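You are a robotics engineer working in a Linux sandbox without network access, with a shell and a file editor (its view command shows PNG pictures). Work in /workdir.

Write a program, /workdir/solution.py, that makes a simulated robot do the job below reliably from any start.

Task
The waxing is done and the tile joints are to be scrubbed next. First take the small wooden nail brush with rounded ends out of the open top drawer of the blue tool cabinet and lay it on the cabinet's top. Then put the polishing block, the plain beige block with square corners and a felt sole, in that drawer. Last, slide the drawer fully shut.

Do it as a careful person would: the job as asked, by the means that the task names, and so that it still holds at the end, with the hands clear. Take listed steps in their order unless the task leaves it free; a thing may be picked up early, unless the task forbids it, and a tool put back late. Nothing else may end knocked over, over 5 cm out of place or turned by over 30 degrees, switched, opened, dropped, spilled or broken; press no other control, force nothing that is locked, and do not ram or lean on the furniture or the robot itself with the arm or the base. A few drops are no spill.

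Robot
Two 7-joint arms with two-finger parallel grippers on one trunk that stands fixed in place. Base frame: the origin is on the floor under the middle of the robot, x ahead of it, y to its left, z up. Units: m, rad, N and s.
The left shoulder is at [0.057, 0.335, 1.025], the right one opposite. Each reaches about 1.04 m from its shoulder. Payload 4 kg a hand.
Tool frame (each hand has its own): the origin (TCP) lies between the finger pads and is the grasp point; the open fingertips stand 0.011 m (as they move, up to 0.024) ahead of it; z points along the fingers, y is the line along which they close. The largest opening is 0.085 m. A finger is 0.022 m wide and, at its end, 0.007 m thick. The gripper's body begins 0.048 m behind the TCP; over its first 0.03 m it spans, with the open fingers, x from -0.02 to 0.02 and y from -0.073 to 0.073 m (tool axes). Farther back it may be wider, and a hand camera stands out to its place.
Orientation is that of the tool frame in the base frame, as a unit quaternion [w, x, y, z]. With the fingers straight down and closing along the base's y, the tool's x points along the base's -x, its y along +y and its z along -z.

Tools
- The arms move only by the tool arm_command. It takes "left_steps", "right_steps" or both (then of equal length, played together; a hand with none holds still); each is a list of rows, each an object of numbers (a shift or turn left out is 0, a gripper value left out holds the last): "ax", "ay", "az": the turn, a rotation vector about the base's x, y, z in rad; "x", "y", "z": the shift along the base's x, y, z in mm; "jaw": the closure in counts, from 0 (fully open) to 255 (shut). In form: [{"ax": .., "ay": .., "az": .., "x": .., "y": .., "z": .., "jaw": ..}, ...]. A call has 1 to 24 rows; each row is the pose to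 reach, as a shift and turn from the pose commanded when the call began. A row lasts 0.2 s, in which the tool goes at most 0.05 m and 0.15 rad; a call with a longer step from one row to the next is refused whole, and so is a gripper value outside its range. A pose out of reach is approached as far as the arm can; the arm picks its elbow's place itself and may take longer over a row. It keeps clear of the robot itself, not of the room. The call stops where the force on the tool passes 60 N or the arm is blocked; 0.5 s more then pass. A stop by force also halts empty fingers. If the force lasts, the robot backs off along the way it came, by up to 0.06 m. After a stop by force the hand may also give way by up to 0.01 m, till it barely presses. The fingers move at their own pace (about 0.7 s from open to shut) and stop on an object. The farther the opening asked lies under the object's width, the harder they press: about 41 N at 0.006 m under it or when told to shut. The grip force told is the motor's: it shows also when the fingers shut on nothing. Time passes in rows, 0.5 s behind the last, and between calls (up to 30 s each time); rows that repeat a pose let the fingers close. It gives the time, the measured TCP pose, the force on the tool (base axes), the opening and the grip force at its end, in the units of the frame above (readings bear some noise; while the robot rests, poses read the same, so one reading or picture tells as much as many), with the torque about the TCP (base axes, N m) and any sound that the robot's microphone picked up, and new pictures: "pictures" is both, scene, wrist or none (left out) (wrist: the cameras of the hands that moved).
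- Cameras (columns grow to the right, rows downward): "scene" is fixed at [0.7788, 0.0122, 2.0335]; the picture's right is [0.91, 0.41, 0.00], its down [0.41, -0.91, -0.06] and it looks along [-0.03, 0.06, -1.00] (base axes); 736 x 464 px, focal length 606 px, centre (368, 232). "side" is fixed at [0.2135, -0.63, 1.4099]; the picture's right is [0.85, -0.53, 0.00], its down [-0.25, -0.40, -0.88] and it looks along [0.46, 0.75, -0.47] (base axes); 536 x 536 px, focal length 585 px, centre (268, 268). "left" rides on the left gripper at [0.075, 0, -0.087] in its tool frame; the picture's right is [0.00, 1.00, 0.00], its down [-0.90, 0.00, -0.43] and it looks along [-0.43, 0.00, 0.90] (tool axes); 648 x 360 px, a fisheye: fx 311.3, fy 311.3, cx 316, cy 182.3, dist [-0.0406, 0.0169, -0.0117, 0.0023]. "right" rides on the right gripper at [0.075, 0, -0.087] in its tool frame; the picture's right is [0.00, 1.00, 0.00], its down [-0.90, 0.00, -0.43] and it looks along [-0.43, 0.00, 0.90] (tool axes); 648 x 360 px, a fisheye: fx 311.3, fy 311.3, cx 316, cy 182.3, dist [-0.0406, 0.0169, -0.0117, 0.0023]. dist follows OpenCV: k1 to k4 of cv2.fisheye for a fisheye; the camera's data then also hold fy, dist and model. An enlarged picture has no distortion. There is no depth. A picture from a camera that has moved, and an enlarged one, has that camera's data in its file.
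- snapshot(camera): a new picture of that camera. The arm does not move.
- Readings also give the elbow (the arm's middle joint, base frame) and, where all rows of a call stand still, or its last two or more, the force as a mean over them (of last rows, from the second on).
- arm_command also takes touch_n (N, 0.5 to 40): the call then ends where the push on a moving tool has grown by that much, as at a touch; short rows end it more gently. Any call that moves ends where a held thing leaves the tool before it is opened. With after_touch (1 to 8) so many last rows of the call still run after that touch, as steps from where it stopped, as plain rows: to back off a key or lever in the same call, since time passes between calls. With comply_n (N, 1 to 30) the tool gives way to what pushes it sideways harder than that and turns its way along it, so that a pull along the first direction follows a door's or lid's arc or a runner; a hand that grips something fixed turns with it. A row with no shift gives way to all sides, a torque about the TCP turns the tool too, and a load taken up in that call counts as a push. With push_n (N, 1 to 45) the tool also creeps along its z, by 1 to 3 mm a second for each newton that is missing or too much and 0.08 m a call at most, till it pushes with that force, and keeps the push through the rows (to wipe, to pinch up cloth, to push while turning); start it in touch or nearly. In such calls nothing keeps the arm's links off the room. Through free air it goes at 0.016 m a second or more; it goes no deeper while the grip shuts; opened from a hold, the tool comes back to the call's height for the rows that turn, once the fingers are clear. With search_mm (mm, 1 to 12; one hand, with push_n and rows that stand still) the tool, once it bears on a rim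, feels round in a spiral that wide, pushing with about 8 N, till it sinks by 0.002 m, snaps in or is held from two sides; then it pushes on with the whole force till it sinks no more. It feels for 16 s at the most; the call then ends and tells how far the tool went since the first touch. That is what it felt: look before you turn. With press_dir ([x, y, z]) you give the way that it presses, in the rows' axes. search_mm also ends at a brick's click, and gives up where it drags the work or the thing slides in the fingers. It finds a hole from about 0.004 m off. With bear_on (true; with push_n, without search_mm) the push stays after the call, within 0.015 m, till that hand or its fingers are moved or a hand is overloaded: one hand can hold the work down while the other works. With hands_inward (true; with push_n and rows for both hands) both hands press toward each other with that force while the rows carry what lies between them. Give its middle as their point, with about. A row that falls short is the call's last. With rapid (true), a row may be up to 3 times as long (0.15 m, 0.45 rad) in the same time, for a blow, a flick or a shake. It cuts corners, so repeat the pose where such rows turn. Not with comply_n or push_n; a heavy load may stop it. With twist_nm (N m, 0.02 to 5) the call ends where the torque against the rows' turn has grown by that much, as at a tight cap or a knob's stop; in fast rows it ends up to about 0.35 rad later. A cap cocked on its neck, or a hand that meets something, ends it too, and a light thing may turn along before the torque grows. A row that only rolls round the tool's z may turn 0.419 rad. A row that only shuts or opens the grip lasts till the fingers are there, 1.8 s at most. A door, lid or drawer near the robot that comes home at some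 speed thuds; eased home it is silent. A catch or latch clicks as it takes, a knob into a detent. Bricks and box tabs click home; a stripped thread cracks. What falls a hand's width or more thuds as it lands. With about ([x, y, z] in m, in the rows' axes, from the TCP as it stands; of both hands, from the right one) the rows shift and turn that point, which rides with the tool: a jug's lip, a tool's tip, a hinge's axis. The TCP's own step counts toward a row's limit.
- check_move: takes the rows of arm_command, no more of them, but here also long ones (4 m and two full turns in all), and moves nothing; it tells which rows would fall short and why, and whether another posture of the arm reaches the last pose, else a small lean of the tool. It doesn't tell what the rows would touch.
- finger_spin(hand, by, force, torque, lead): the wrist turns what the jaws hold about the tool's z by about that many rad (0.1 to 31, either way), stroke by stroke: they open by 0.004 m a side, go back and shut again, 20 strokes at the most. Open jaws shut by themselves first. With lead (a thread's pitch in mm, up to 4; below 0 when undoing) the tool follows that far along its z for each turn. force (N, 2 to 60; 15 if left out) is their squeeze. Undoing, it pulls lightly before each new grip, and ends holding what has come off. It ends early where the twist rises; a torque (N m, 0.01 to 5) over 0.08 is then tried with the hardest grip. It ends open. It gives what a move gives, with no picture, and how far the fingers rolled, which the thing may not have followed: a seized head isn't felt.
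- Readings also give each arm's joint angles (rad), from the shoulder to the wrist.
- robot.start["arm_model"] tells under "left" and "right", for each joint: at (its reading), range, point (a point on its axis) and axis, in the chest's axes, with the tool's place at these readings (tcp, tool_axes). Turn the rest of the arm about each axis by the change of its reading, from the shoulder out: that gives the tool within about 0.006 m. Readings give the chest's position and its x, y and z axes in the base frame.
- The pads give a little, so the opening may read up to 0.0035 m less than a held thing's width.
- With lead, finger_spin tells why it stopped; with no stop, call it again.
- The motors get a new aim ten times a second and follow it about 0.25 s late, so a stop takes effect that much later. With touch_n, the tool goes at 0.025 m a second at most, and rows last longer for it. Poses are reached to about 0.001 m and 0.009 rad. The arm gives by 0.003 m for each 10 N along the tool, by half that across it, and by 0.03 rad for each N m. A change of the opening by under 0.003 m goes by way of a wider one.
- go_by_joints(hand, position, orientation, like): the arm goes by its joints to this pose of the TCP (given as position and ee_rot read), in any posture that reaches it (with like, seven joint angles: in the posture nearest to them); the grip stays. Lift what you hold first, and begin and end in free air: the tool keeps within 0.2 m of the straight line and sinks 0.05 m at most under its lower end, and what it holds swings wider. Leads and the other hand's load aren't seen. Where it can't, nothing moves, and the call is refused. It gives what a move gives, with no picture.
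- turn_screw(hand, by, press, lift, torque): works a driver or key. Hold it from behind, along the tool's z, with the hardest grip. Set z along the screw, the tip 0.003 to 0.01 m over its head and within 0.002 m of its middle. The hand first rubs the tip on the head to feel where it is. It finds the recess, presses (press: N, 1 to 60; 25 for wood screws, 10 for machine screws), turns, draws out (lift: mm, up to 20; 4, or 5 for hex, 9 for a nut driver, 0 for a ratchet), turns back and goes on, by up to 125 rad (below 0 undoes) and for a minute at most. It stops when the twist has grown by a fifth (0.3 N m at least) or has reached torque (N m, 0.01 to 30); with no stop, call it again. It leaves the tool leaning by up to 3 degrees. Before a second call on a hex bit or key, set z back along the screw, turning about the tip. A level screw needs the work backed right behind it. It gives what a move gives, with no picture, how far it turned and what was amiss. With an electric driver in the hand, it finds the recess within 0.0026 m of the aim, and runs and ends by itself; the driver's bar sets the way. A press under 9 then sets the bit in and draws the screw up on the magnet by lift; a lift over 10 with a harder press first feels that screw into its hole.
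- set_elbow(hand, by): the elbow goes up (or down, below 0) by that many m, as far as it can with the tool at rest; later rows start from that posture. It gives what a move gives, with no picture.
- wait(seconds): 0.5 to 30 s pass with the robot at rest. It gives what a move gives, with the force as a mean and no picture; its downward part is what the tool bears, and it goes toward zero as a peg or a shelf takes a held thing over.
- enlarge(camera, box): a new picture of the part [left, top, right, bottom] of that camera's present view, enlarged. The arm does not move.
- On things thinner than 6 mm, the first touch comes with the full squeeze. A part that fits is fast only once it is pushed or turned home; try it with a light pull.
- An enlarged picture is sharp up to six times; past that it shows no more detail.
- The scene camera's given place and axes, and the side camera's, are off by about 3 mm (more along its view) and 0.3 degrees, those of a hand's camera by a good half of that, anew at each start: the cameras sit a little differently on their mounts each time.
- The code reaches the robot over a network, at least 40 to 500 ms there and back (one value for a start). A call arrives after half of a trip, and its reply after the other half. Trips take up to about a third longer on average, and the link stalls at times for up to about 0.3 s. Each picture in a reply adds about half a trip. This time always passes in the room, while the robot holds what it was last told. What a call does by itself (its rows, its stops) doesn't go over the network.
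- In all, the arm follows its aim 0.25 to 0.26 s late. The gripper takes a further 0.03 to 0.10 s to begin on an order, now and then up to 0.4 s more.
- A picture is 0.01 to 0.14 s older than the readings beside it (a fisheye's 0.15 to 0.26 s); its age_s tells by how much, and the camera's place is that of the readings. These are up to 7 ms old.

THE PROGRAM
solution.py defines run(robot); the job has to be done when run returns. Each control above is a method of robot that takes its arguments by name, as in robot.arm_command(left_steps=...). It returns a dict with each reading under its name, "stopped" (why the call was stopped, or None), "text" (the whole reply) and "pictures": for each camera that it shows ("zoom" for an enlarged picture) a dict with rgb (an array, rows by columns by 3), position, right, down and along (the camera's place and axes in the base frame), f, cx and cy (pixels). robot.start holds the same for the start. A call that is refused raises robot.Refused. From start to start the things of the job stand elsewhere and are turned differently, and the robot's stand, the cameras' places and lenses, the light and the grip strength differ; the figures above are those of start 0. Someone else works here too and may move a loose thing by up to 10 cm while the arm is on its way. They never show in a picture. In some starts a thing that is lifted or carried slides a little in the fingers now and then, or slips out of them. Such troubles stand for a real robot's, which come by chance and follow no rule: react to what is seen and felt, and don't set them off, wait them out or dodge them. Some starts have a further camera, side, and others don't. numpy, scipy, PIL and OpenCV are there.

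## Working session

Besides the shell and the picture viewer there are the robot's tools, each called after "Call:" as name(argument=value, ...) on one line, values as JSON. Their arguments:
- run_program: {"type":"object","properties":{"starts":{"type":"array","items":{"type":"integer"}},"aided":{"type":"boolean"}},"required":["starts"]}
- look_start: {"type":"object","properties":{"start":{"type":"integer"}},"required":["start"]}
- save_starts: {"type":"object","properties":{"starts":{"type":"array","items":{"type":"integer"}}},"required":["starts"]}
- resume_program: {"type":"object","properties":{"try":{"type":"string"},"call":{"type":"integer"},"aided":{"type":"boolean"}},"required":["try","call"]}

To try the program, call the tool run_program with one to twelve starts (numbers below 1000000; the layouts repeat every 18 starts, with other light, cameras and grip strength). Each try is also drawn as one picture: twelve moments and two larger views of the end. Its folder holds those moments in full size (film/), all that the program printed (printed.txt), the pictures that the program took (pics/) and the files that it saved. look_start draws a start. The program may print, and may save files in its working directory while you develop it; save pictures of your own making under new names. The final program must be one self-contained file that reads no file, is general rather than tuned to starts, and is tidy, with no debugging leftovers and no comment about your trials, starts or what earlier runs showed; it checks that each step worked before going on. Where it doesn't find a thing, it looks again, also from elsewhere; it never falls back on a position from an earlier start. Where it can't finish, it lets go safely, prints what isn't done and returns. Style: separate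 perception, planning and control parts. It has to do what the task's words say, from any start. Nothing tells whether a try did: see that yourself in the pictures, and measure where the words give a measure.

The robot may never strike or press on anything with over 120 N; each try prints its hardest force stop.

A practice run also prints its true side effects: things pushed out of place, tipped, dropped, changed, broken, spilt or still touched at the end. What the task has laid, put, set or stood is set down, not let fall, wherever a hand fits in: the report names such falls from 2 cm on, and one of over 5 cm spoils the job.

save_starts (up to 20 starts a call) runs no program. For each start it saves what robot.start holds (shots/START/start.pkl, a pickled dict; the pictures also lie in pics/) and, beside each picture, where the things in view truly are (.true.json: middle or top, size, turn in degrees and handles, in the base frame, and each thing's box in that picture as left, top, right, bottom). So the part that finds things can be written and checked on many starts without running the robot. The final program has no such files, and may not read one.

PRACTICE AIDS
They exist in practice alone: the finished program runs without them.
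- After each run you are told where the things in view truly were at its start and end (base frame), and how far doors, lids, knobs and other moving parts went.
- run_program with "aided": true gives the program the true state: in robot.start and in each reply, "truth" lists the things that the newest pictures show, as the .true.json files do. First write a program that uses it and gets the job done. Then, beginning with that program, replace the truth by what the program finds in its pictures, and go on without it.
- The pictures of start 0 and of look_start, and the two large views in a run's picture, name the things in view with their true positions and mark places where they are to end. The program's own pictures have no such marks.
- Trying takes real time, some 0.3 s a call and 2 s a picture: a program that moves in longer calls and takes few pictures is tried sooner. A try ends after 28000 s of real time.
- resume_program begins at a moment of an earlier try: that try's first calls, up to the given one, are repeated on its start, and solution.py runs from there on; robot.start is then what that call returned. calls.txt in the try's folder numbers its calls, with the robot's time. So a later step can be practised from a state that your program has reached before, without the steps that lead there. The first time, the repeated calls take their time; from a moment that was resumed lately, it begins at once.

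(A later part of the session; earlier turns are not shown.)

```bash
cd /workdir; cat dev/parts/4_planning.py
```

```text
# ======================================================================================
# Planning
# ======================================================================================

SUPPORTS = ("mat", "floor")
SWIVELS = np.array([0.0, -0.35, 0.35, -0.7, 0.7, -1.05, 1.05])
TIP_GAP = 0.0045
LIFT = 0.036
UP = np.array([0, 0, 1, 0, 0, 0])


def clearance(centres, radii, boxes, enough=0.08):
    """The least gap between each set of balls (n, m, 3) and the boxes.

    Heights are known better than places, so a gap to the mat or the drawer's floor counts fourfold.
    """
    room = np.full(len(centres), enough)
    middle = centres.mean(1)
    spread = (np.linalg.norm(centres - middle[:, None], axis=2) + radii).max(1)
    for box in boxes:
        close = box.distance(middle) - spread - box.margin < enough
        if close.any():
            gap = (box.distance(centres[close]) - radii).min(1) - box.margin
            room[close] = np.minimum(room[close], gap * (4 if box.name in SUPPORTS else 1))
    return room


def tool_clearance(balls, poses, boxes):
    """The least gap between the boxes and balls that ride on the tool, for poses (..., 6)."""
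    flat = np.reshape(poses, (-1, 6))
    return clearance(placed(balls, flat[:, :3], tool_axes(flat)), balls[:, 3], boxes).reshape(np.shape(poses)[:-1])


def crowding(room, least, ample):
    """A cost that grows from 0 with ample room to 1 with the least, and is endless below that."""
    return np.where(room < least, np.inf, ramp(room, ample, least) ** 2)


def clear_of_trunk(cabinet):
    """Whether the drawer's front keeps its distance from the robot's stand."""
    front = cabinet.to_base(lattice([PULL_U - cabinet.out], np.linspace(-PANEL_V, PANEL_V, 30), [0.89]))
    return clearance(front[None], np.zeros(len(front)), TRUNK)[0] > 0.015


def along_path(corners, step=0.015, turn=0.08):
    """Poses along the straight legs between the corners, a step or a turn apart at most."""
    poses = [np.asarray(corners[0], float)]
    for start, end in zip(corners[:-1], corners[1:]):
        change = np.asarray(end) - start
        count = int(np.ceil(max(np.linalg.norm(change[:3]) / step, np.linalg.norm(change[3:]) / turn, 1e-6)))
        poses += list(np.linspace(start, end, count + 1)[1:])
    return np.array(poses)


@dataclass(frozen=True)
class Hold:
    """How a thing sits in the fingers: with the tool at this tilt it is level, its middle ahead of and below the TCP."""
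    kind: Kind
    rest: Rest
    tilt: float
    ahead: float
    below: float
    opening: float

    @property
    def width(self):
        return self.rest.size[1]

    def balls(self):
        half = np.array(self.rest.size) / 2 - 0.004
        points = lattice(np.linspace(-1, 1, 5), (-1, 0, 1), (-1, 1)) * half + [self.ahead, 0, -self.below]
        return np.column_stack([points @ tool_axes([0, 0, 0, 0, self.tilt, 0]), np.full(len(points), 0.004)])

    def hand(self):
        """The balls of the hand, both open and closed on the thing."""
        return np.unique(np.vstack([hand_balls(self.opening), hand_balls(self.width)]), axis=0)

    def poses(self, feet, yaws):
        """The tool's poses with the thing standing at these places."""
        points = feet - self.ahead * unit(yaws) + [0, 0, self.rest.size[2] / 2 + self.below]
        return np.column_stack([points, yaws, np.full(len(yaws), self.tilt), np.zeros(len(yaws))])

    def thing(self, pose, z):
        """The thing as it lies when the tool has set it down at this pose."""
        x, y, _ = pose[:3] + self.ahead * unit(pose[3])
        return Thing(self.kind, self.rest, x, y, z, pose[3])


@dataclass(frozen=True)
class Motion:
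    """A hand's way through the corners of a path, and the posture that it starts in."""
    hand: str
    posture: np.ndarray
    path: np.ndarray
    cost: float


@dataclass(frozen=True)
class Pick:
    """The way in to a thing, ending in the grasp, and the way on to where it is set down."""
    thing: Thing
    hold: Hold
    approach: Motion
    carry: np.ndarray
    cost: float


def grasp_options(thing, boxes):
    """Ways to take a thing across its width: for each the grasp and near poses, the hold's figures and a cost.

    The jaws may be somewhat askew or rolled, as they turn the thing square when they close.
    """
    length, width, height = thing.rest.size
    options = lattice((0, np.pi), np.radians([0, -10, 10, -20, 20, -30, 30]), np.radians(np.arange(-30, 61, 7.5)),
                      np.radians([0, -9, 9, -18, 18]), (0, 0.14 * length, 0.26 * length), (0, 0.011))
    end, skew, tilt, roll, shift, extra = options.T
    axis, lean = unit(thing.yaw + end), np.where(tilt < 0, -1, 1)
    turns = np.column_stack([thing.yaw + end + skew, tilt, roll])
    axes = tool_axes(np.column_stack([np.zeros((len(tilt), 3)), turns]))
    closed = hand_balls(width)
    tips = placed(closed, np.zeros(3), axes)[..., 2] - closed[:, 3]
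    highest_tip = np.maximum(tips[:, closed[:, 1] > 0].min(1), tips[:, closed[:, 1] < 0].min(1))
    found = []
    for opening in np.minimum(OPEN, width + np.array([0.016, 0.025, 0.035])):
        spread = hand_balls(opening)
        lowest = np.minimum(tips.min(1), (placed(spread, np.zeros(3), axes)[..., 2] - spread[:, 3]).min(1))
        rise = TIP_GAP + extra - lowest
        overlap = height - rise - highest_tip
        ahead, below = 0.008 * np.sin(tilt) + lean * shift, (rise - height / 2) / np.cos(roll)
        beside = (below * np.sin(roll))[:, None] * unit(turns[:, 0] + np.pi / 2)
        grasp = np.column_stack([thing.foot - ahead[:, None] * axis - beside + rise[:, None] * UP[:3], turns])
        cost = (0.5 * (skew / 0.52) ** 2 + 1.2 * (roll / 0.31) ** 2 + 0.6 * (shift / 0.024) ** 2
                + 0.4 * ramp(np.abs(tilt), 0.4, 1.05) ** 2 + 0.1 * (tilt < 0) + crowding(overlap, 0.008, 0.026)
                + crowding(tool_clearance(spread, grasp, [thing.box()]), 0.004, 0.012))
        keep = np.flatnonzero(np.isfinite(cost))
        both = np.unique(np.vstack([spread, closed]), axis=0)
        room = tool_clearance(both, grasp[keep], boxes)
        keep, room = keep[room > 0.003], room[room > 0.003]
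        for slant in (0, 1):
            back = slant * np.clip(LIFT * np.tan(tilt[keep]), -0.02, 0.02)
            lift = LIFT + height - 0.034 + np.maximum(0, 0.01 * np.abs(roll[keep]))
            near = grasp[keep] + lift[:, None] * UP
            near[:, :3] -= back[:, None] * axis[keep]
            least = np.minimum(room, tool_clearance(both, np.stack([near, (near + grasp[keep]) / 2]), boxes).min(0))
            found.append((grasp[keep], near, np.column_stack([tilt, ahead, below, np.full(len(tilt), opening)])[keep],
                          cost[keep] + 2 * crowding(least, 0.003, 0.016)))
    return [np.concatenate(part) for part in zip(*found)]


class Planner:
    """Finds motions of one arm while the other stands still."""

    def __init__(self, hand, arms, joints, scene):
        self.hand, self.arm, self.joints, self.scene = hand, arms[hand], np.array(joints[hand]), scene
        other, = (name for name in HANDS if name != hand)
        self.robot = TRUNK + [Box("arm", x, y, 0.0, (r, r), (z - r, z + r), r, 0.01)
                              for x, y, z, r in arms[other].hull(joints[other])]
        self.random = np.random.default_rng(0)
        self.spots = {}

    # ---- postures ----

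    def unwound(self, poses):
        """Poses with yaws counted from straight out of the shoulder, as the wrist can't turn through the back."""
        poses = np.array(poses, float)
        outward = self.arm.bearing(poses)
        poses[..., 3] = outward + wrap(poses[..., 3] - outward)
        return poses

    def reach_cost(self, poses):
        return crowding(ARM_REACH - self.arm.stretch(poses), 0.0, 0.04)

    def posture_cost(self, joints, boxes):
        """For postures (n, 7), how near they are to the joints' limits and how near the links are to the boxes."""
        links = self.arm.link_balls(self.arm.forward(joints)[2])
        room = np.minimum(clearance(links, self.arm.radii, boxes),
                          clearance(links[:, 4:], self.arm.radii[4:], self.robot))
        return crowding(self.arm.slack(joints), 0.06, 0.3) + crowding(room, 0.015, 0.06)

    def postures(self, poses):
        """Postures (n, swivels, 7) for the poses; what is out of reach gives the posture of all zeros."""
        poses = np.repeat(np.reshape(poses, (-1, 6)), len(SWIVELS), 0)
        joints, miss = self.arm.solve(poses[:, :3], tool_axes(poses), np.resize(SWIVELS, len(poses)))
        return np.where(miss[:, None] < 0.001, joints, 0.0).reshape(-1, len(SWIVELS), 7)

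    def follow_cost(self, starts, corners, boxes):
        """For each starting posture, the worst cost on the way through the corners."""
        poses = along_path(corners, 0.03, 0.15)
        joints, passed, miss = starts, [starts], np.zeros(len(starts))
        for position, axes in zip(poses[:, :3], tool_axes(poses)):
            joints, error = self.arm.follow(joints, position, axes, 3)
            passed.append(joints)
            miss = np.maximum(miss, error)
        jump = np.abs(np.diff(passed, axis=0)).max((0, 2))
        cost = self.posture_cost(np.concatenate(passed), boxes).reshape(len(passed), -1).max(0)
        return cost + crowding(-jump, -0.6, -0.3) + np.where(miss < 0.001, 0, np.inf)

    def motion(self, corners, boxes):
        """The best posture to start in for a way through the corners."""
        starts = self.postures(corners[0])[0]
        cost = (self.follow_cost(starts, corners, boxes) + 0.15 * np.abs(SWIVELS)
                + 0.02 * np.abs(starts - self.joints).max(1))
        return Motion(self.hand, starts[cost.argmin()], np.array(corners), cost.min())

    # ---- through free air, by the joints ----

    def arm_clearance(self, joints):
        """The least gap between the whole arm and everything else, its own upper arm included."""
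        tcp, axes, points, _ = self.arm.forward(joints)
        balls, links, radii = hand_balls(OPEN), self.arm.link_balls(points), self.arm.radii
        hand = placed(balls, tcp, axes)
        boxes = [replace(box, name="") for box in self.scene.boxes()]
        own = np.linalg.norm(hand[:, :, None] - links[:, None, :8], axis=3) - balls[:, 3:] - radii[:8]
        return np.min([clearance(hand, balls[:, 3], boxes + self.robot), clearance(links, radii, boxes),
                       clearance(links[:, 4:], radii[4:], self.robot), own.min((1, 2))], 0)

    def transit(self, goal):
        """Postures to pass on a clear way to the goal, which is the last of them, or None."""
        ends = self.arm_clearance(np.array([self.joints, goal]))
        shares = np.linspace(0, 1, 13)[:, None]
        needed = np.minimum(0.03, np.minimum(ends[0] + 0.1 * shares, ends[1] + 0.1 * (2 - shares)) - 0.004)
        needed = np.concatenate([needed, np.minimum(0.03, ends[1] + 0.1 * (1 - shares) - 0.004)])[:, 0]
        for scatter, count in ((0.0, 1), (0.25, 60), (0.5, 120), (0.9, 200)):
            vias = (self.joints + goal) / 2 + scatter * self.random.normal(size=(count, 7))
            vias = vias[self.arm.slack(vias) > min(0.05, self.arm.slack((self.joints + goal) / 2) - 0.01)][:, None]
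            ways = np.concatenate([self.joints + shares * (vias - self.joints), vias + shares * (goal - vias)], 1)
            spare = (self.arm_clearance(ways.reshape(-1, 7)).reshape(-1, len(needed)) - needed).min(1)
            length = np.linalg.norm(np.diff(ways, axis=1), axis=2).sum(1)
            if (spare >= 0).any():
                via = vias[np.where(spare >= 0, length, np.inf).argmin(), 0]
                return [via, goal] if scatter else [goal]
        return None

    def parking(self, camera):
        """Folded postures, the best first, that keep the arm off the work and out of the camera's sight of it."""
        cabinet = self.scene.cabinet
        heading, upper, rise = lattice(np.arange(-2.4, 2.41, 0.2), (-0.4, -0.05), (0.0, 0.55)).T
        elbow, zero = np.pi / 2 - rise - upper, np.zeros(len(upper))
        joints = np.column_stack([self.arm.signs[0] * heading, upper, zero, elbow, zero,
                                  np.minimum(np.pi - upper - elbow, 1.85), zero])
        tcp, axes, points, _ = self.arm.forward(joints)
        marks = np.concatenate([points[:, 3:], tcp[:, None]], 1)
        work = cabinet.box("work", (PULL_U - cabinet.out - 0.1, BODY_U), (-BODY_V, BODY_V), (MAT_Z - 0.02, MAT_Z))
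        shadows = marks + (marks - camera) * (marks[..., 2:] - MAT_Z) / (camera[2] - marks[..., 2:])
        own_side = (marks[..., 1] * np.sign(self.arm.shoulder[1])).min(1)
        cost = (3 * crowding(self.arm_clearance(joints), 0.035, 0.08) + ramp(own_side, 0.33, 0.1)
                + ramp(work.level_distance(marks).min(1), 0.25, -0.1) ** 2 * 2
                + ramp(work.level_distance(shadows).min(1), 0.08, -0.1) + ramp(-marks[..., 0].min(1), 0.0, 0.3)
                + 0.1 * np.abs(joints - self.joints)[:, :6].max(1))
        return joints[[k for k in np.argsort(cost)[:8] if np.isfinite(cost[k])]]

    def best_stroke(self, paths, extra_costs, balls, boxes):
        """The best motion among paths of the tool that are given whole."""
        best = Motion(self.hand, self.joints, None, np.inf)
        for path, extra in zip(paths, extra_costs):
            path = np.array(path)
            path[:, 3] = self.unwound(path[0])[3]
            room = tool_clearance(balls, along_path(path), boxes + self.robot).min()
            cost = extra + crowding(room, 0.008, 0.03) + self.reach_cost(path).max()
            if cost < best.cost:
                motion = self.motion(path, self.scene.boxes())
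                cost += motion.cost + crowding(self.arm_clearance(motion.posture[None])[0], 0.02, 0.05)
                if cost < best.cost:
                    best = replace(motion, cost=cost)
        return best

    # ---- looking and moving the drawer ----

    def lookout(self, u, v, z, tilt):
        """The motion to about this place over the drawer, from where the hand camera looks toward the cabinet."""
        cabinet, offsets = self.scene.cabinet, lattice((0, -0.05), (0, -0.08, 0.08), (0, 0.06), (0, -0.4, 0.4))
        paths = [[[*cabinet.to_base([u + du, v + dv, z + dz]), cabinet.yaw + turn - 1.5 * (v + dv), tilt, 0]]
                 for du, dv, dz, turn in offsets]
        return self.best_stroke(paths, np.abs(offsets) @ [3, 3, 3, 1], hand_balls(OPEN), self.scene.boxes())

    def push(self):
        """The motion that pushes the drawer home with shut fingers: down before the pull, and along u."""
        cabinet, tip, paths, costs = self.scene.cabinet, fingertip(0.0), [], []
        for v, tilt in lattice((0, -0.08, 0.08, -0.16, 0.16, -0.23, 0.23), np.radians([25, 40, 12])):
            ahead, below = tip * np.sin(tilt) + 0.011 * np.cos(tilt), tip * np.cos(tilt) - 0.011 * np.sin(tilt)
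            shut = np.array([PULL_U - ahead, v, np.mean(PULL_Z) + below - 0.002])
            points = shut - [[cabinet.out + 0.03, 0, -0.09], [cabinet.out + 0.03, 0, 0], [0, 0, 0]]
            paths.append([[*point, cabinet.yaw, tilt, 0] for point in cabinet.to_base(points)])
            costs.append(3 * abs(v) + abs(tilt - np.radians(25)))
        boxes = cabinet.body() + cabinet.neighbours() + self.scene.loose()
        return self.best_stroke(paths, costs, hand_balls(0.0), [box for box in boxes if box.z[1] > PANEL_Z])

    def pull(self, out):
        """The motion that draws the drawer this far out with shut fingers hooked behind its front."""
        cabinet, paths, costs = self.scene.cabinet, [], []
        for v in (0, -0.08, 0.08, -0.16, 0.16, -0.23, 0.23):
            start, end, z = INSIDE_U - cabinet.out + 0.03, INSIDE_U - out + 0.011, PANEL_Z - 0.002
            points = [(start, v, z + 0.1), (start, v, z), (end, v, z)]
            paths.append([[*point, cabinet.yaw, 0, 0] for point in cabinet.to_base(points)])
            costs.append(3 * abs(v))
        return self.best_stroke(paths, costs, hand_balls(0.0),
                                cabinet.body() + cabinet.neighbours() + self.scene.loose())

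    # ---- carrying and setting down ----

    def route(self, start, end, hold, boxes):
        """Two corners between two poses that carry a held thing clear of the boxes, and the cost."""
        corners = np.array([start, start, end, end])
        corners[1:3, 2] = max(start[2], end[2]) + 0.016
        for corner in corners[1:3]:
            for _ in range(12):
                if self.arm.stretch(corner) > ARM_REACH - 0.012:
                    corner[:3] -= 0.005 * unit(self.arm.bearing(corner))
        shares = np.concatenate([np.linspace(0, 1, 8), 1 + np.linspace(0, 1, 18)[1:], 2 + np.linspace(0, 1, 8)[1:]])
        blend = np.maximum(0, 1 - np.abs(shares[:, None] - np.arange(4)))
        hand, held, boxes = hold.hand(), hold.balls(), boxes + self.robot
        best, best_cost = corners, np.inf
        for scatter, count in ((0.0, 1), (0.03, 40), (0.03, 40), (0.015, 30)):
            tries = np.tile(best, (count, 1, 1))
            tries[:, 1:3, :3] += scatter * self.random.normal(size=(count, 2, 3))
            poses = blend @ tries
            rooms = np.stack([tool_clearance(hand, poses, boxes), tool_clearance(held, poses, boxes) + 0.004,
                              0.4 * (ARM_REACH - self.arm.stretch(poses)) + 0.003]).min(0)
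            tight = np.maximum(0, 0.02 - rooms) / 0.017
            cost = (tight ** 2).max(1) + (tight ** 2).mean(1) + 100 * (tight.max(1) > 1)
            cost += 0.5 * np.linalg.norm(np.diff(tries[..., :3], axis=1), axis=2).sum(1) + 2 * tries[:, 1:3, 2].max(1)
            cost -= 2 * corners[1, 2]
            if cost.min() < best_cost:
                best, best_cost, worst = tries[cost.argmin()], cost.min(), tight[cost.argmin()]
            if worst.max() < max(0.25, worst[[0, -1]].max() + 0.02) and worst.max() <= 1:
                break
        return best[1:3], best_cost if best_cost < 100 else np.inf

    def places(self, hold, z, keep_free):
        """Poses at which the hand can set a held thing down on the top or in the drawer, and costs, the best first."""
        key = (hold.rest, z, round(hold.tilt, 3), round(hold.ahead, 2), round(hold.opening, 2))
        if key not in self.spots:
            feet, yaws, cost = self.free_spots(hold, z, keep_free)
            poses = hold.poses(feet, yaws)
            cost = cost + self.reach_cost(poses + LIFT * UP)
            order = np.argsort(cost)[:400]
            order = order[np.isfinite(cost[order])]
            room = tool_clearance(hold.hand(), poses[order], self.scene.boxes(hold.kind) + self.robot)
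            cost = cost[order] + 2 * crowding(room, 0.006, 0.017)
            ranks = np.argsort(cost)[:np.isfinite(cost).sum()]
            self.spots[key] = feet[order[ranks]], yaws[order[ranks]], cost[ranks]
        feet, yaws, cost = self.spots[key]
        return hold.poses(feet, yaws), cost

    def free_spots(self, hold, z, keep_free):
        """Places and turns at which a thing has room round it, with costs."""
        if (hold.rest, z) not in self.spots:
            cabinet = self.scene.cabinet
            us = np.arange(-0.195, 0.1, 0.012) if z > LINTEL_Z else np.arange(INSIDE_U - cabinet.out + 0.03, -0.25, 0.012)
            u, v, turn = lattice(us, np.arange(-0.3, 0.301, 0.015), np.radians([0, -20, 20, -45, 45, -75, 75, -115, 115, -150, 150])).T
            feet = cabinet.to_base(np.column_stack([u, v, np.full(len(u), z)]))
            yaws = self.arm.bearing(feet) + turn
            edge = lattice(np.linspace(-0.5, 0.5, 5), (-0.5, 0.5), [0]) * hold.rest.size
            outline = cabinet.to_local(feet[:, None] + turned(edge[None], yaws[:, None]))
            rooms = [room_map[np.clip(np.round((outline[..., 0] - GRID_U[0]) / CELL).astype(int), 0, len(GRID_U) - 1),
                              np.clip(np.round((outline[..., 1] - GRID_V[0]) / CELL).astype(int), 0, len(GRID_V) - 1)].min(1)
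                     for room_map in self.room_maps(hold.kind, z, keep_free)]
            cost = 2 * crowding(rooms[0], 0.007, 0.035) + 3 * ramp(rooms[1], 0.03, 0.0) + 0.15 * np.abs(turn)
            keep = np.isfinite(cost)
            self.spots[hold.rest, z] = feet[keep], yaws[keep], cost[keep]
        return self.spots[hold.rest, z]

    def room_maps(self, kind, z, keep_free):
        """On the cabinet's grid, the distance to the nearest edge or thing, and to the room to be kept free."""
        cabinet = self.scene.cabinet
        cells = cabinet.to_base(lattice(GRID_U, GRID_V, [z]).reshape(len(GRID_U), -1, 3))
        inside = region(cabinet, z, 0.0) & ((z > LINTEL_Z) | (GRID_U[:, None] < -BODY_U + 0.01))
        room = cv2.distanceTransform(inside.astype(np.uint8), cv2.DIST_L2, 5) * CELL + 0.003 * inside
        for box in self.scene.loose(kind):
            if (box.z[0] > LINTEL_Z) == (z > LINTEL_Z):
                room = np.minimum(room, box.level_distance(cells) - box.margin)
        kept = np.ones(cells.shape[:2], np.uint8)
        for *centre, radius in keep_free:
            u, v, _ = cabinet.to_local(centre)
            cv2.circle(kept, (round((v - GRID_V[0]) / CELL), round((u - GRID_U[0]) / CELL)), round(radius / CELL), 0, -1)
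        return room, cv2.distanceTransform(kept, cv2.DIST_L2, 5) * CELL

    def carries(self, hold, start, z, keep_free, count):
        """A few different paths, with their costs, from the start to setting the held thing down."""
        poses, cost = self.places(hold, z, keep_free)
        cost = cost + 0.8 * np.linalg.norm(poses[:, :2] - start[:2], axis=1) + 0.1 * np.abs(poses[:, 3] - start[3])
        for _ in range(count):
            if not np.isfinite(cost).any():
                return
            place, own = poses[cost.argmin()], cost.min()
            cost = np.where(np.abs(poses - place) @ [10, 10, 0, 1, 0, 0] < 0.9, np.inf, cost)
            above = place + LIFT * UP
            vias, way = self.route(start, above, hold, self.scene.boxes(hold.kind))
            if np.isfinite(way):
                yield np.array([start, *vias, above, place]), own + way

    def carry(self, hold, start, z, keep_free):
        """The best motion from the present posture to setting the held thing down."""
        best = Motion(self.hand, self.joints, None, np.inf)
        for path, cost in self.carries(hold, self.unwound(start), z, keep_free, 6):
            cost += self.follow_cost(self.joints[None], path, self.scene.boxes(hold.kind))[0]
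            if cost < best.cost:
                best = Motion(self.hand, self.joints, path, cost)
        return best

    # ---- picking ----

    def way_out(self, pose, opening):
        """A pose in free air behind or over the given one, in a list that is empty if there is none."""
        back = np.append(-tool_axes(pose)[:, 2], np.zeros(3))
        poses = np.array([pose + a * back + b * UP for a, b in
                          ((0.05, 0.02), (0.09, 0.0), (0.02, 0.06), (0.1, 0.04), (0.16, 0.02), (0.16, 0.08), (0, 0.16))])
        boxes = [replace(box, name="") for box in self.scene.boxes()] + self.robot
        way = tool_clearance(hand_balls(opening), np.linspace(pose, poses, 8)[1:], boxes).min(0)
        cost = (crowding(tool_clearance(hand_balls(OPEN), poses, boxes), 0.025, 0.05) + crowding(way, 0.004, 0.02)
                + 0.3 * self.reach_cost(poses) + 0.05 * np.arange(len(poses)))
        return [poses[cost.argmin()]] if np.isfinite(cost.min()) else []

    def still_clear(self, hold, path):
        """Whether a carry that was planned earlier is still free, and its place too."""
        boxes, poses = self.scene.boxes(hold.kind), along_path(path)
        return (tool_clearance(hold.hand(), poses, boxes).min() > 0.001
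                and tool_clearance(hold.balls(), poses, [box for box in boxes if box.name not in SUPPORTS]).min() > -0.002)

    def adjusted(self, pick, thing):
        """The pick moved along with a new measure of its thing, or None if it has to be planned anew."""
        old = pick.thing
        turn = wrap(thing.yaw - old.yaw, np.pi)
        if thing.rest != old.rest or np.linalg.norm(thing.foot - old.foot) > 0.012 or abs(turn) > 0.14:
            return None
        path, carry = pick.approach.path.copy(), pick.carry.copy()
        path[2:, :3] = turned(path[2:, :3] - old.foot, turn) + thing.foot
        path[2:, 3] += turn
        carry[0] = path[2]
        room = tool_clearance(pick.hold.hand(), along_path(path), self.scene.boxes(thing.kind)).min()
        if room < 0.0005 or self.arm.stretch(path).max() > ARM_REACH + 0.004:
            return None
        return replace(pick, thing=thing, approach=replace(pick.approach, path=path), carry=carry)

    def pick(self, thing, options, z, keep_free, failed, bound):
        """The best way to take a thing and set it down at the height z, or None if none costs less than the bound."""
        grasps, nears, figures, cost = options
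        grasps, nears = self.unwound(grasps), self.unwound(nears)
        nears[:, 3] = grasps[:, 3]
        cost = cost + np.maximum(self.reach_cost(grasps), self.reach_cost(nears))
        for earlier in failed:
            if earlier.approach.hand == self.hand:
                cost = cost + 1.5 * (np.abs(grasps - earlier.approach.path[-1]) @ [8, 8, 8, 1, 0.5, 1] < 0.5)
        order = np.argsort(cost)[:np.isfinite(cost).sum()]
        _, firsts = np.unique(np.round(grasps[order, 3:], 2), axis=0, return_index=True)
        order = order[np.sort(firsts)][:250]
        if not len(order):
            return None
        boxes = self.scene.boxes(thing.kind)
        holds = [Hold(thing.kind, thing.rest, *figures[k]) for k in order]
        ease = self.posture_cost(self.postures(grasps[order]).reshape(-1, 7), boxes).reshape(len(order), -1).min(1)
        room = np.array([self.places(hold, z, keep_free)[1].min(initial=np.inf) if np.isfinite(each) else np.inf
                         for hold, each in zip(holds, ease)])
        least, best = cost[order] + ease + room, None
        for rank in np.argsort(least)[:30]:
            if least[rank] + 0.5 >= bound:
                break
            k, hold = order[rank], holds[rank]
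            lifted = tool_clearance(hold.balls(), np.linspace(grasps[k], nears[k], 4),
                                    [box for box in boxes if box.name not in SUPPORTS]).min()
            total = cost[k] + crowding(lifted, -0.002, 0.008)
            if total + room[rank] >= bound:
                continue
            for path, way in self.carries(hold, nears[k], z, keep_free, 2):
                standoff = self.way_out(path[1], hold.opening)
                if not standoff or total + way >= bound:
                    continue
                approach = [*standoff, path[1], nears[k], grasps[k]]
                motion = self.motion([*approach, *path], boxes)
                if total + way + motion.cost < bound:
                    bound = total + way + motion.cost
                    best = Pick(thing, hold, replace(motion, path=np.array(approach)), path, bound)
                    break
        return best


def plan_pick(planners, thing, z, keep_free=(), failed=()):
    """The best way for either hand to take a thing and set it down at the height z, or None.

    Grasps like those of picks that have failed cost more.
    """
    options, best = grasp_options(thing, planners[0].scene.boxes(thing.kind)), None
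    for planner in sorted(planners, key=lambda each: np.linalg.norm(each.arm.shoulder - thing.foot)):
        best = planner.pick(thing, options, z, keep_free, failed, best.cost if best else np.inf) or best
    return best


def swept_low(pick):
    """The balls of the hand and the thing that pass low over the top during a pick."""
    poses = along_path([pick.approach.path[-1], *pick.carry[:3]], 0.02)
    balls = np.vstack([pick.hold.hand(), pick.hold.balls()])
    centres = placed(balls, poses[:, :3], tool_axes(poses)).reshape(-1, 3)
    balls = np.column_stack([centres, np.resize(balls[:, 3], len(centres))])
    return balls[balls[:, 2] - balls[:, 3] < MAT_Z + 0.048]
```

```bash
cd /workdir; cat dev/parts/5_control.py dev/parts/6_job.py
```

```text
# ======================================================================================
# Control
# ======================================================================================

JAW_OPENINGS, JAW_COUNTS = (0.0, 0.002, 0.0382, 0.0526, 0.0853), (255, 240, 140, 100, 0)
ROW_KEYS = ("x", "y", "z", "ax", "ay", "az")


class Trouble(Exception):
    """A step that can't be finished."""


class Driver:
    """Moves the arms and the fingers, takes pictures, and keeps the newest readings."""

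    def __init__(self, robot):
        self.robot, self.reading = robot, robot.start
        self.arms = {hand: Arm(robot.start["arm_model"][hand], robot.start["chest position"],
                               robot.start["chest axes"]) for hand in HANDS}

    def joints(self, hand):
        return np.array(self.reading[f"{hand}_joint angles"], float)

    def opening(self, hand):
        return self.reading[f"{hand}_opening"]

    def frame(self, hand):
        w, x, y, z = self.reading[f"{hand}_ee_rot"]
        return np.array(self.reading[f"{hand}_position"], float), Rotation.from_quat([x, y, z, w])

    def pose(self, hand):
        position, rotation = self.frame(hand)
        return pose_of(position, rotation.as_matrix())

    def balls(self):
        return np.vstack([self.arms[hand].balls(self.joints(hand), self.opening(hand)) for hand in HANDS])

    def picture(self, camera):
        """A picture; a hand camera's lags behind its place, so the arm comes to rest first."""
        if camera in HANDS:
            self.reading = self.robot.wait(seconds=0.5)
        return self.robot.snapshot(camera=camera)["pictures"][camera]

    def jaws(self, hand, opening):
        counts = round(float(np.interp(opening, JAW_OPENINGS, JAW_COUNTS)))
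        self.reading = self.robot.arm_command(**{f"{hand}_steps": [{"jaw": counts}]})
        return self.opening(hand)

    def play(self, hand, poses, **options):
        """Pass through poses, one in a row. Tells whether the last one was reached with no stop."""
        for first in range(0, len(poses), 24):
            part = poses[first:first + 24]
            position, rotation = self.frame(hand)
            turns = (Rotation.from_matrix(tool_axes(part)) * rotation.inv()).as_rotvec()
            rows = np.column_stack([1000 * (part[:, :3] - position), turns]).tolist()
            self.reading = self.robot.arm_command(**{f"{hand}_steps": [dict(zip(ROW_KEYS, row)) for row in rows]},
                                                  **options)
            position, rotation = self.frame(hand)
            askew = (Rotation.from_matrix(tool_axes(part[-1])) * rotation.inv()).magnitude()
            if self.reading["stopped"] or np.linalg.norm(position - part[-1, :3]) > 0.005 or askew > 0.06:
                return False
        return True

    def move(self, hand, corners, step=0.025, **options):
        """Go along straight legs, coming to rest at each corner. Tells whether the end was reached."""
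        last = self.pose(hand)
        last[3] = corners[0][3] + wrap(last[3] - corners[0][3])
        for corner in corners:
            if np.abs(corner - last) @ [1, 1, 1, 0.05, 0.05, 0.05] > 0.0015:
                if not self.play(hand, along_path([last, corner], step, 3.5 * step)[1:], **options):
                    return False
                last = corner
        return True

    def feel(self, hand, goal, force, fine=0.02):
        """Go slowly toward a pose, more slowly over the last stretch. Tells whether a touch ended the move."""
        start = self.pose(hand)
        start[3] = goal[3] + wrap(start[3] - goal[3])
        share = min(1.0, fine / max(np.linalg.norm(goal[:3] - start[:3]), 1e-6))
        slow = goal + share * (start - goal)
        poses = np.vstack([along_path([start, slow], 0.005)[1:], along_path([slow, goal], 0.002)[1:]])
        self.play(hand, poses, touch_n=force)
        return bool(self.reading["stopped"])

    def travel(self, hand, postures):
        """Go by the joints through postures, in stages short enough to keep to the planned way."""
        arm = self.arms[hand]
        for goal in postures:
            start = self.joints(hand)
            count = int(np.ceil(max(np.abs(goal - start)[:6].max() / 0.7, abs(goal - start)[6] / 2.0)))
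            for stage in np.linspace(start, goal, count + 1)[1:]:
                (position,), (axes,), _, _ = arm.forward(stage[None])
                x, y, z, w = Rotation.from_matrix(axes).as_quat().tolist()
                try:
                    self.reading = self.robot.go_by_joints(hand=hand, position=position.tolist(),
                                                           orientation=[w, x, y, z], like=stage.tolist())
                except self.robot.Refused:
                    return False
                if self.reading["stopped"] or np.abs(self.joints(hand) - stage).max() > 0.5:
                    return False
        return True


# ======================================================================================
# The job
# ======================================================================================

SURE = 0.55
LOOKOUTS = ((-0.36, 0.0, 1.22, 1.0), (-0.36, -0.16, 1.2, 0.9), (-0.36, 0.16, 1.2, 0.9),
            (-0.40, 0.0, 1.14, 0.4), (-0.45, 0.0, 1.06, 0.95))


class Job:
    def __init__(self, robot):
        self.driver = Driver(robot)
        self.fixed = [name for name in ("scene", "side") if name in robot.start["pictures"]]
        self.scene = None
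        self.corrections = {}
        self.parks = {}
        self.parked = set()
        self.holding = {}
        self.way_back = {}
        self.failed = []

    # ---- looking ----

    def view(self, camera):
        balls = [self.driver.balls()]
        for hand, hold in self.holding.items():
            position, rotation = self.driver.frame(hand)
            balls.append(np.column_stack([placed(hold.balls(), position, rotation.as_matrix()),
                                          hold.balls()[:, 3] + 0.012]))
        view = View(self.driver.picture(camera), np.vstack(balls))
        if camera in self.corrections:
            view.shift(*self.corrections[camera])
        if self.scene:
            view.balance(self.scene.cabinet)
        return view

    def look(self, cameras):
        """Bring the scene up to date from new pictures. Gives the names of the things that were seen."""
        return self.update([self.view(camera) for camera in cameras])

    def update(self, views):
        scene, seen = self.scene, set()
        for kind in (BRUSH, BLOCK):
            if any(hold.kind == kind for hold in self.holding.values()):
                continue
            thing = track_thing(kind, scene, views)
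            if thing and thing.quality > SURE:
                scene.things[kind.name] = thing
                seen.add(kind.name)
        scene.clutter = find_clutter(scene.cabinet, views, scene.clutter, scene.things.values())
        return seen

    def find_cabinet(self):
        """Find the cabinet from where the arms are, or else with the hands drawn back."""
        for _ in range(4):
            fixed, moving = ([self.view(camera) for camera in cameras] for cameras in (self.fixed, HANDS))
            cabinet = (locate_cabinet(fixed[:1], moving) or locate_cabinet(fixed[1:], moving)
                       or locate_cabinet(moving, fixed))
            if cabinet:
                self.scene = Scene(cabinet)
                for view in fixed:
                    view.balance(cabinet)
                self.update(fixed[:1])
                self.camera = fixed[0].eye
                return
            for hand, arm in self.driver.arms.items():
                pose = self.driver.pose(hand)
                pose[:3] += 0.15 * (arm.shoulder - pose[:3]) * [1, 1, 0] + [0, 0, 0.03]
                self.driver.move(hand, [pose], touch_n=10)
        raise Trouble("the cabinet with its open drawer is not to be seen")

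    def survey(self):
        """Measure the cabinet with a hand camera, which is the more exact, and set the fixed cameras by it."""
        fixed = {camera: self.view(camera) for camera in self.fixed}
        for lookout in LOOKOUTS[:3]:
            hand = self.go_to_lookout(lookout)
            if hand is None:
                continue
            view = self.view(hand)
            cabinet, _, matched, visible = fit_cabinet(self.scene.cabinet, [view], 0.001)
            if matched > 0.6 and visible > 0.45:
                break
        else:
            raise Trouble("the cabinet could not be measured")
        for camera, each in fixed.items():
            believed, height, matched, visible = fit_cabinet(cabinet, [each])
            if matched > 0.5 and visible > 0.3:
                self.corrections[camera] = (believed, height, cabinet)
                each.shift(believed, height, cabinet)
        views = [view, fixed["scene"]]
        self.scene = Scene(replace(cabinet, out=measure_drawer(cabinet, views, 0.1)[0]))
        self.update(views)

    def go_to_lookout(self, lookout):
        motion = self.best_motion(lambda planner: planner.lookout(*lookout))
        return motion.hand if self.engage(motion) else None

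    def find(self, kind):
        """Look for a thing: from where the hands are, then with them out of the way, then from elsewhere."""
        if kind.name in self.look(["scene", *(hand for hand in HANDS if hand not in self.parked)]):
            return self.scene.things[kind.name]
        self.park_all()
        if kind.name in self.look(self.corrections):
            return self.scene.things[kind.name]
        self.scene.things.pop(kind.name, None)
        for _ in range(2):
            for lookout in LOOKOUTS:
                hand = self.go_to_lookout(lookout)
                if hand and kind.name in self.look([hand]):
                    return self.scene.things[kind.name]
            if not self.pull_drawer(0.1):
                break
        raise Trouble(f"the {kind.name} is not to be found")

    # ---- getting about ----

    def planner(self, hand, scene=None):
        """A planner for one hand that takes the other to be parked, once it has a place for that."""
        joints = {each: self.parks[each] if each != hand and each in self.parks else self.driver.joints(each)
                  for each in HANDS}
        return Planner(hand, self.driver.arms, joints, scene or self.scene)

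    def best_motion(self, plan):
        return min((plan(self.planner(hand)) for hand in HANDS),
                   key=lambda motion: motion.cost + 0.2 * (motion.hand in self.parked))

    def travel(self, hand, posture):
        """Take an arm through free air to a posture. Tells whether it got there."""
        self.withdraw(hand)
        self.parked.discard(hand)
        for _ in range(3):
            joints = {each: self.driver.joints(each) for each in HANDS}
            way = Planner(hand, self.driver.arms, joints, self.scene).transit(posture)
            if way is None:
                return False
            if self.driver.travel(hand, way):
                return True
        return False

    def withdraw(self, hand):
        """Take the hand out from among the things, by the way that was noted for it."""
        corners = self.way_back.pop(hand, None)
        if corners is not None:
            self.driver.move(hand, corners)

    def park(self, hand):
        if hand in self.parked:
            return True
        self.withdraw(hand)
        for posture in [self.parks[hand]] if hand in self.parks else self.planner(hand).parking(self.camera):
            if self.travel(hand, posture):
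                self.parks[hand] = self.driver.joints(hand)
                self.parked.add(hand)
                return True
        return False

    def park_all(self):
        if not all([self.park(hand) for hand in HANDS]) and not all(self.park(hand) for hand in HANDS):
            raise Trouble("an arm has no clear way")

    def engage(self, motion, opening=OPEN):
        """Park the other arm and bring this one to the start of a motion. Tells whether that worked."""
        if not np.isfinite(motion.cost) or not all(self.park(hand) for hand in HANDS if hand != motion.hand):
            return False
        if not self.travel(motion.hand, motion.posture):
            if not (self.park(motion.hand) and self.travel(motion.hand, motion.posture)):
                return False
        if abs(self.driver.opening(motion.hand) - opening) > 0.003:
            self.driver.jaws(motion.hand, opening)
        return True

    # ---- moving a thing ----

    def plan(self, scene, thing, z):
        """The best pick of a thing, and the room on the top that the block's pick will need afterwards."""
        keep_free, block = (), scene.things.get(BLOCK.name)
        if thing.kind == BRUSH and block:
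            later = plan_pick([self.planner(hand, scene) for hand in HANDS], block, FLOOR_Z, (), self.failed)
            keep_free = swept_low(later) if later else ()
        return plan_pick([self.planner(hand, scene) for hand in HANDS], thing, z, keep_free, self.failed), keep_free

    def transfer(self, kind, z):
        """Move a thing to the top or into the drawer, trying again till it has been set down and seen there."""
        for _ in range(10):
            thing = self.find(kind)
            pick, keep_free = self.plan(self.scene, thing, z)
            if self.make_room(thing, z, pick):
                continue
            if pick is None:
                raise Trouble(f"there is no safe way to take the {kind.name}")
            pick = self.approach(pick)
            if pick and self.grasp(pick) and self.carry(pick, z, keep_free) and self.lies_at(kind, z):
                return
        raise Trouble(f"the {kind.name} could not be moved")

    def make_room(self, thing, z, pick):
        """Draw the drawer farther out if a thing in it is then much easier to take. Tells whether that was done."""
        cost = pick.cost if pick else np.inf
        if thing.z > LINTEL_Z or cost < 3.5:
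            return False
        cabinet, by = self.scene.cabinet, 0.07
        x, y, _ = thing.foot - by * unit(cabinet.yaw)
        moved = replace(thing, x=x, y=y)
        scene = Scene(replace(cabinet, out=cabinet.out + by), self.scene.clutter,
                      {**self.scene.things, thing.kind.name: moved})
        other, _ = self.plan(scene, moved, z)
        return bool(other) and other.cost < cost - 1 and self.pull_drawer(by)

    def approach(self, pick):
        """Bring the open hand just over the thing, looking on the way. Gives the corrected pick, or None."""
        hand, name = pick.approach.hand, pick.thing.kind.name
        if not self.engage(pick.approach, pick.hold.opening):
            self.failed.append(pick)
            return None
        for stage in (1, 2):
            views = [self.view("scene"), self.view(hand)]
            if name not in self.update(views):
                return None
            close = fit_thing(self.scene.things[name], views[1:], self.scene.blinds(pick.thing), (0.005, 0.003, 0.002))
            pick = self.planner(hand).adjusted(pick, close if close.quality > SURE else self.scene.things[name])
            if pick is None:
                return None
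            standoff, via, near, _ = pick.approach.path
            self.way_back[hand] = [via, standoff]
            if not self.driver.move(hand, [via, near][stage - 1:]):
                self.failed.append(pick)
                return None
        return pick

    def grasp(self, pick):
        """Go down round the thing and close on it. Tells whether the fingers hold something of its width."""
        hand, hold = pick.approach.hand, pick.hold
        near, grasp = pick.approach.path[2:]
        self.way_back[hand] = [near, *self.way_back[hand]]
        self.driver.feel(hand, grasp, 5.0, fine=0.008)
        if np.linalg.norm(self.driver.pose(hand)[:3] - grasp[:3]) < 0.005:
            if -0.006 < self.driver.jaws(hand, 0.0) - hold.width < 0.008:
                self.holding[hand] = hold
                del self.scene.things[hold.kind.name]
                return True
            self.driver.jaws(hand, hold.opening)
        self.failed.append(pick)
        self.withdraw(hand)
        return False

    def keeps_hold(self, hand):
        """Whether the thing is still in the fingers; if it is gone, the hand backs away."""
        hold = self.holding[hand]
        if self.driver.opening(hand) > 0.6 * hold.width:
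            return True
        del self.holding[hand]
        self.way_back[hand] = self.planner(hand).way_out(self.driver.pose(hand), 0.0)
        self.withdraw(hand)
        self.driver.jaws(hand, OPEN)
        return False

    def carry(self, pick, z, keep_free):
        """Lift the held thing, carry it to a free place and set it down. Tells whether it got there."""
        hand, hold, driver = pick.approach.hand, pick.hold, self.driver
        driver.move(hand, pick.carry[:1], 0.012)
        path = pick.carry
        for blocked in range(3):
            if not self.keeps_hold(hand):
                return False
            self.look(["scene", hand])
            planner = self.planner(hand)
            if path is None or not planner.still_clear(hold, path):
                path = planner.carry(hold, driver.pose(hand), z, keep_free).path
            if path is None:
                break
            arrived = driver.move(hand, path[:-1], 0.02)
            if not self.keeps_hold(hand):
                return False
            if arrived and self.set_down(hand, path, z, 0.013 if blocked == 0 else 0.03):
                return True
            keep_free, path = [*keep_free, (*hold.thing(path[-1], z).foot, 0.04)], None
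        raise Trouble(f"there is no way to set the {hold.kind.name} down")

    def set_down(self, hand, path, z, most):
        """Lower the held thing till it touches and let go, unless it stands higher than that much."""
        hold, driver, (above, place) = self.holding[hand], self.driver, path[-2:]
        driver.feel(hand, place - 0.012 * UP, 2.5)
        if driver.pose(hand)[2] > place[2] + 0.004:
            driver.feel(hand, place, 9.0)
        if driver.opening(hand) < 0.6 * hold.width or driver.pose(hand)[2] > place[2] + most:
            driver.move(hand, [above], 0.012)
            return False
        driver.jaws(hand, hold.opening)
        del self.holding[hand]
        self.scene.things[hold.kind.name] = hold.thing(place, z)
        driver.move(hand, [above], 0.012)
        self.way_back[hand] = [path[-3], *self.planner(hand).way_out(path[-3], hold.opening)]
        self.withdraw(hand)
        return True

    def lies_at(self, kind, z):
        return self.find(kind).z == z

    # ---- the drawer ----

    def pull_drawer(self, by):
        """Draw the drawer farther out, if there is room for that. Tells whether it moved."""
        cabinet = self.scene.cabinet
        wider = replace(cabinet, out=min(cabinet.out + by, FULLY_OUT - 0.02))
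        if wider.out < cabinet.out + 0.02 or not clear_of_trunk(wider):
            return False
        if not any(np.isfinite(self.planner(hand, replace(self.scene, cabinet=wider)).push().cost) for hand in HANDS):
            return False
        motion = self.best_motion(lambda planner: planner.pull(wider.out))
        if not self.engage(motion, 0.0):
            return False
        hand, (over, behind, drawn) = motion.hand, motion.path
        if not self.driver.feel(hand, behind, 5.0, fine=0.004):
            self.driver.feel(hand, drawn, 20.0, fine=0.004)
        free = self.driver.pose(hand)
        free[:3] += 0.012 * unit(cabinet.yaw)
        self.driver.move(hand, [free, free + (over - behind)])
        self.driver.jaws(hand, OPEN)
        out, _ = measure_drawer(cabinet, [self.view("scene"), self.view(hand)], 0.1)
        self.scene.move_drawer(out)
        return out > cabinet.out + 0.01

    def shut_drawer(self):
        """Push the drawer home gently, till both the fingers' place and the pictures show it shut."""
        for force in (12.0, 20.0, 30.0):
            cabinet = self.scene.cabinet
            motion = self.best_motion(Planner.push)
            if not self.engage(motion, 0.0):
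                raise Trouble("the drawer's pull is out of reach")
            hand, (over, before, shut) = motion.hand, motion.path
            inward = np.append(unit(cabinet.yaw), np.zeros(3))
            if not self.driver.feel(hand, before, 5.0, fine=0.004):
                self.driver.feel(hand, shut + 0.008 * inward, force, fine=0.04)
            reached = self.driver.pose(hand)
            left = (shut - reached) @ inward
            back = reached - min(0.05, (reached - before) @ inward) * inward
            self.driver.move(hand, [back, back + over - before])
            out, plain = measure_drawer(cabinet, [self.view("scene"), self.view(hand)])
            if left < 0.007 and (out < 0.008 or plain < 0.2):
                self.scene.move_drawer(0.0)
                return
            self.scene.move_drawer(out if plain > 0.2 else left)
        raise Trouble("the drawer does not shut")

    # ---- the whole ----

    def steps(self):
        """The task's steps in their order, each with what is left undone if it fails."""
        return (("the nail brush is not on the cabinet's top", self.lay_brush),
                ("the polishing block is not in the drawer", lambda: self.transfer(BLOCK, FLOOR_Z)),
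                ("the drawer is not shut", self.shut_drawer))

    def lay_brush(self):
        self.find_cabinet()
        self.park_all()
        self.survey()
        self.transfer(BRUSH, MAT_Z)

    def let_go(self):
        """Set down whatever is held right where it is, and take the hands away."""
        for hand, hold in list(self.holding.items()):
            high = self.driver.pose(hand)
            self.driver.feel(hand, high - (high[2] - FLOOR_Z) * UP, 3.0)
            self.driver.jaws(hand, hold.opening)
            self.way_back[hand] = [high]
            del self.holding[hand]
        if self.scene:
            for hand in HANDS:
                self.park(hand)


def run(robot):
    job = Job(robot)
    steps = job.steps()
    for done, (_, step) in enumerate(steps):
        try:
            step()
        except (Trouble, robot.Refused) as trouble:
            print(f"Not finished, as {trouble}: " + "; ".join(undone for undone, _ in steps[done:]) + ".")
            break
    try:
        job.let_go()
    except robot.Refused as trouble:
        print(f"The hands could not be taken away: {trouble}")
```

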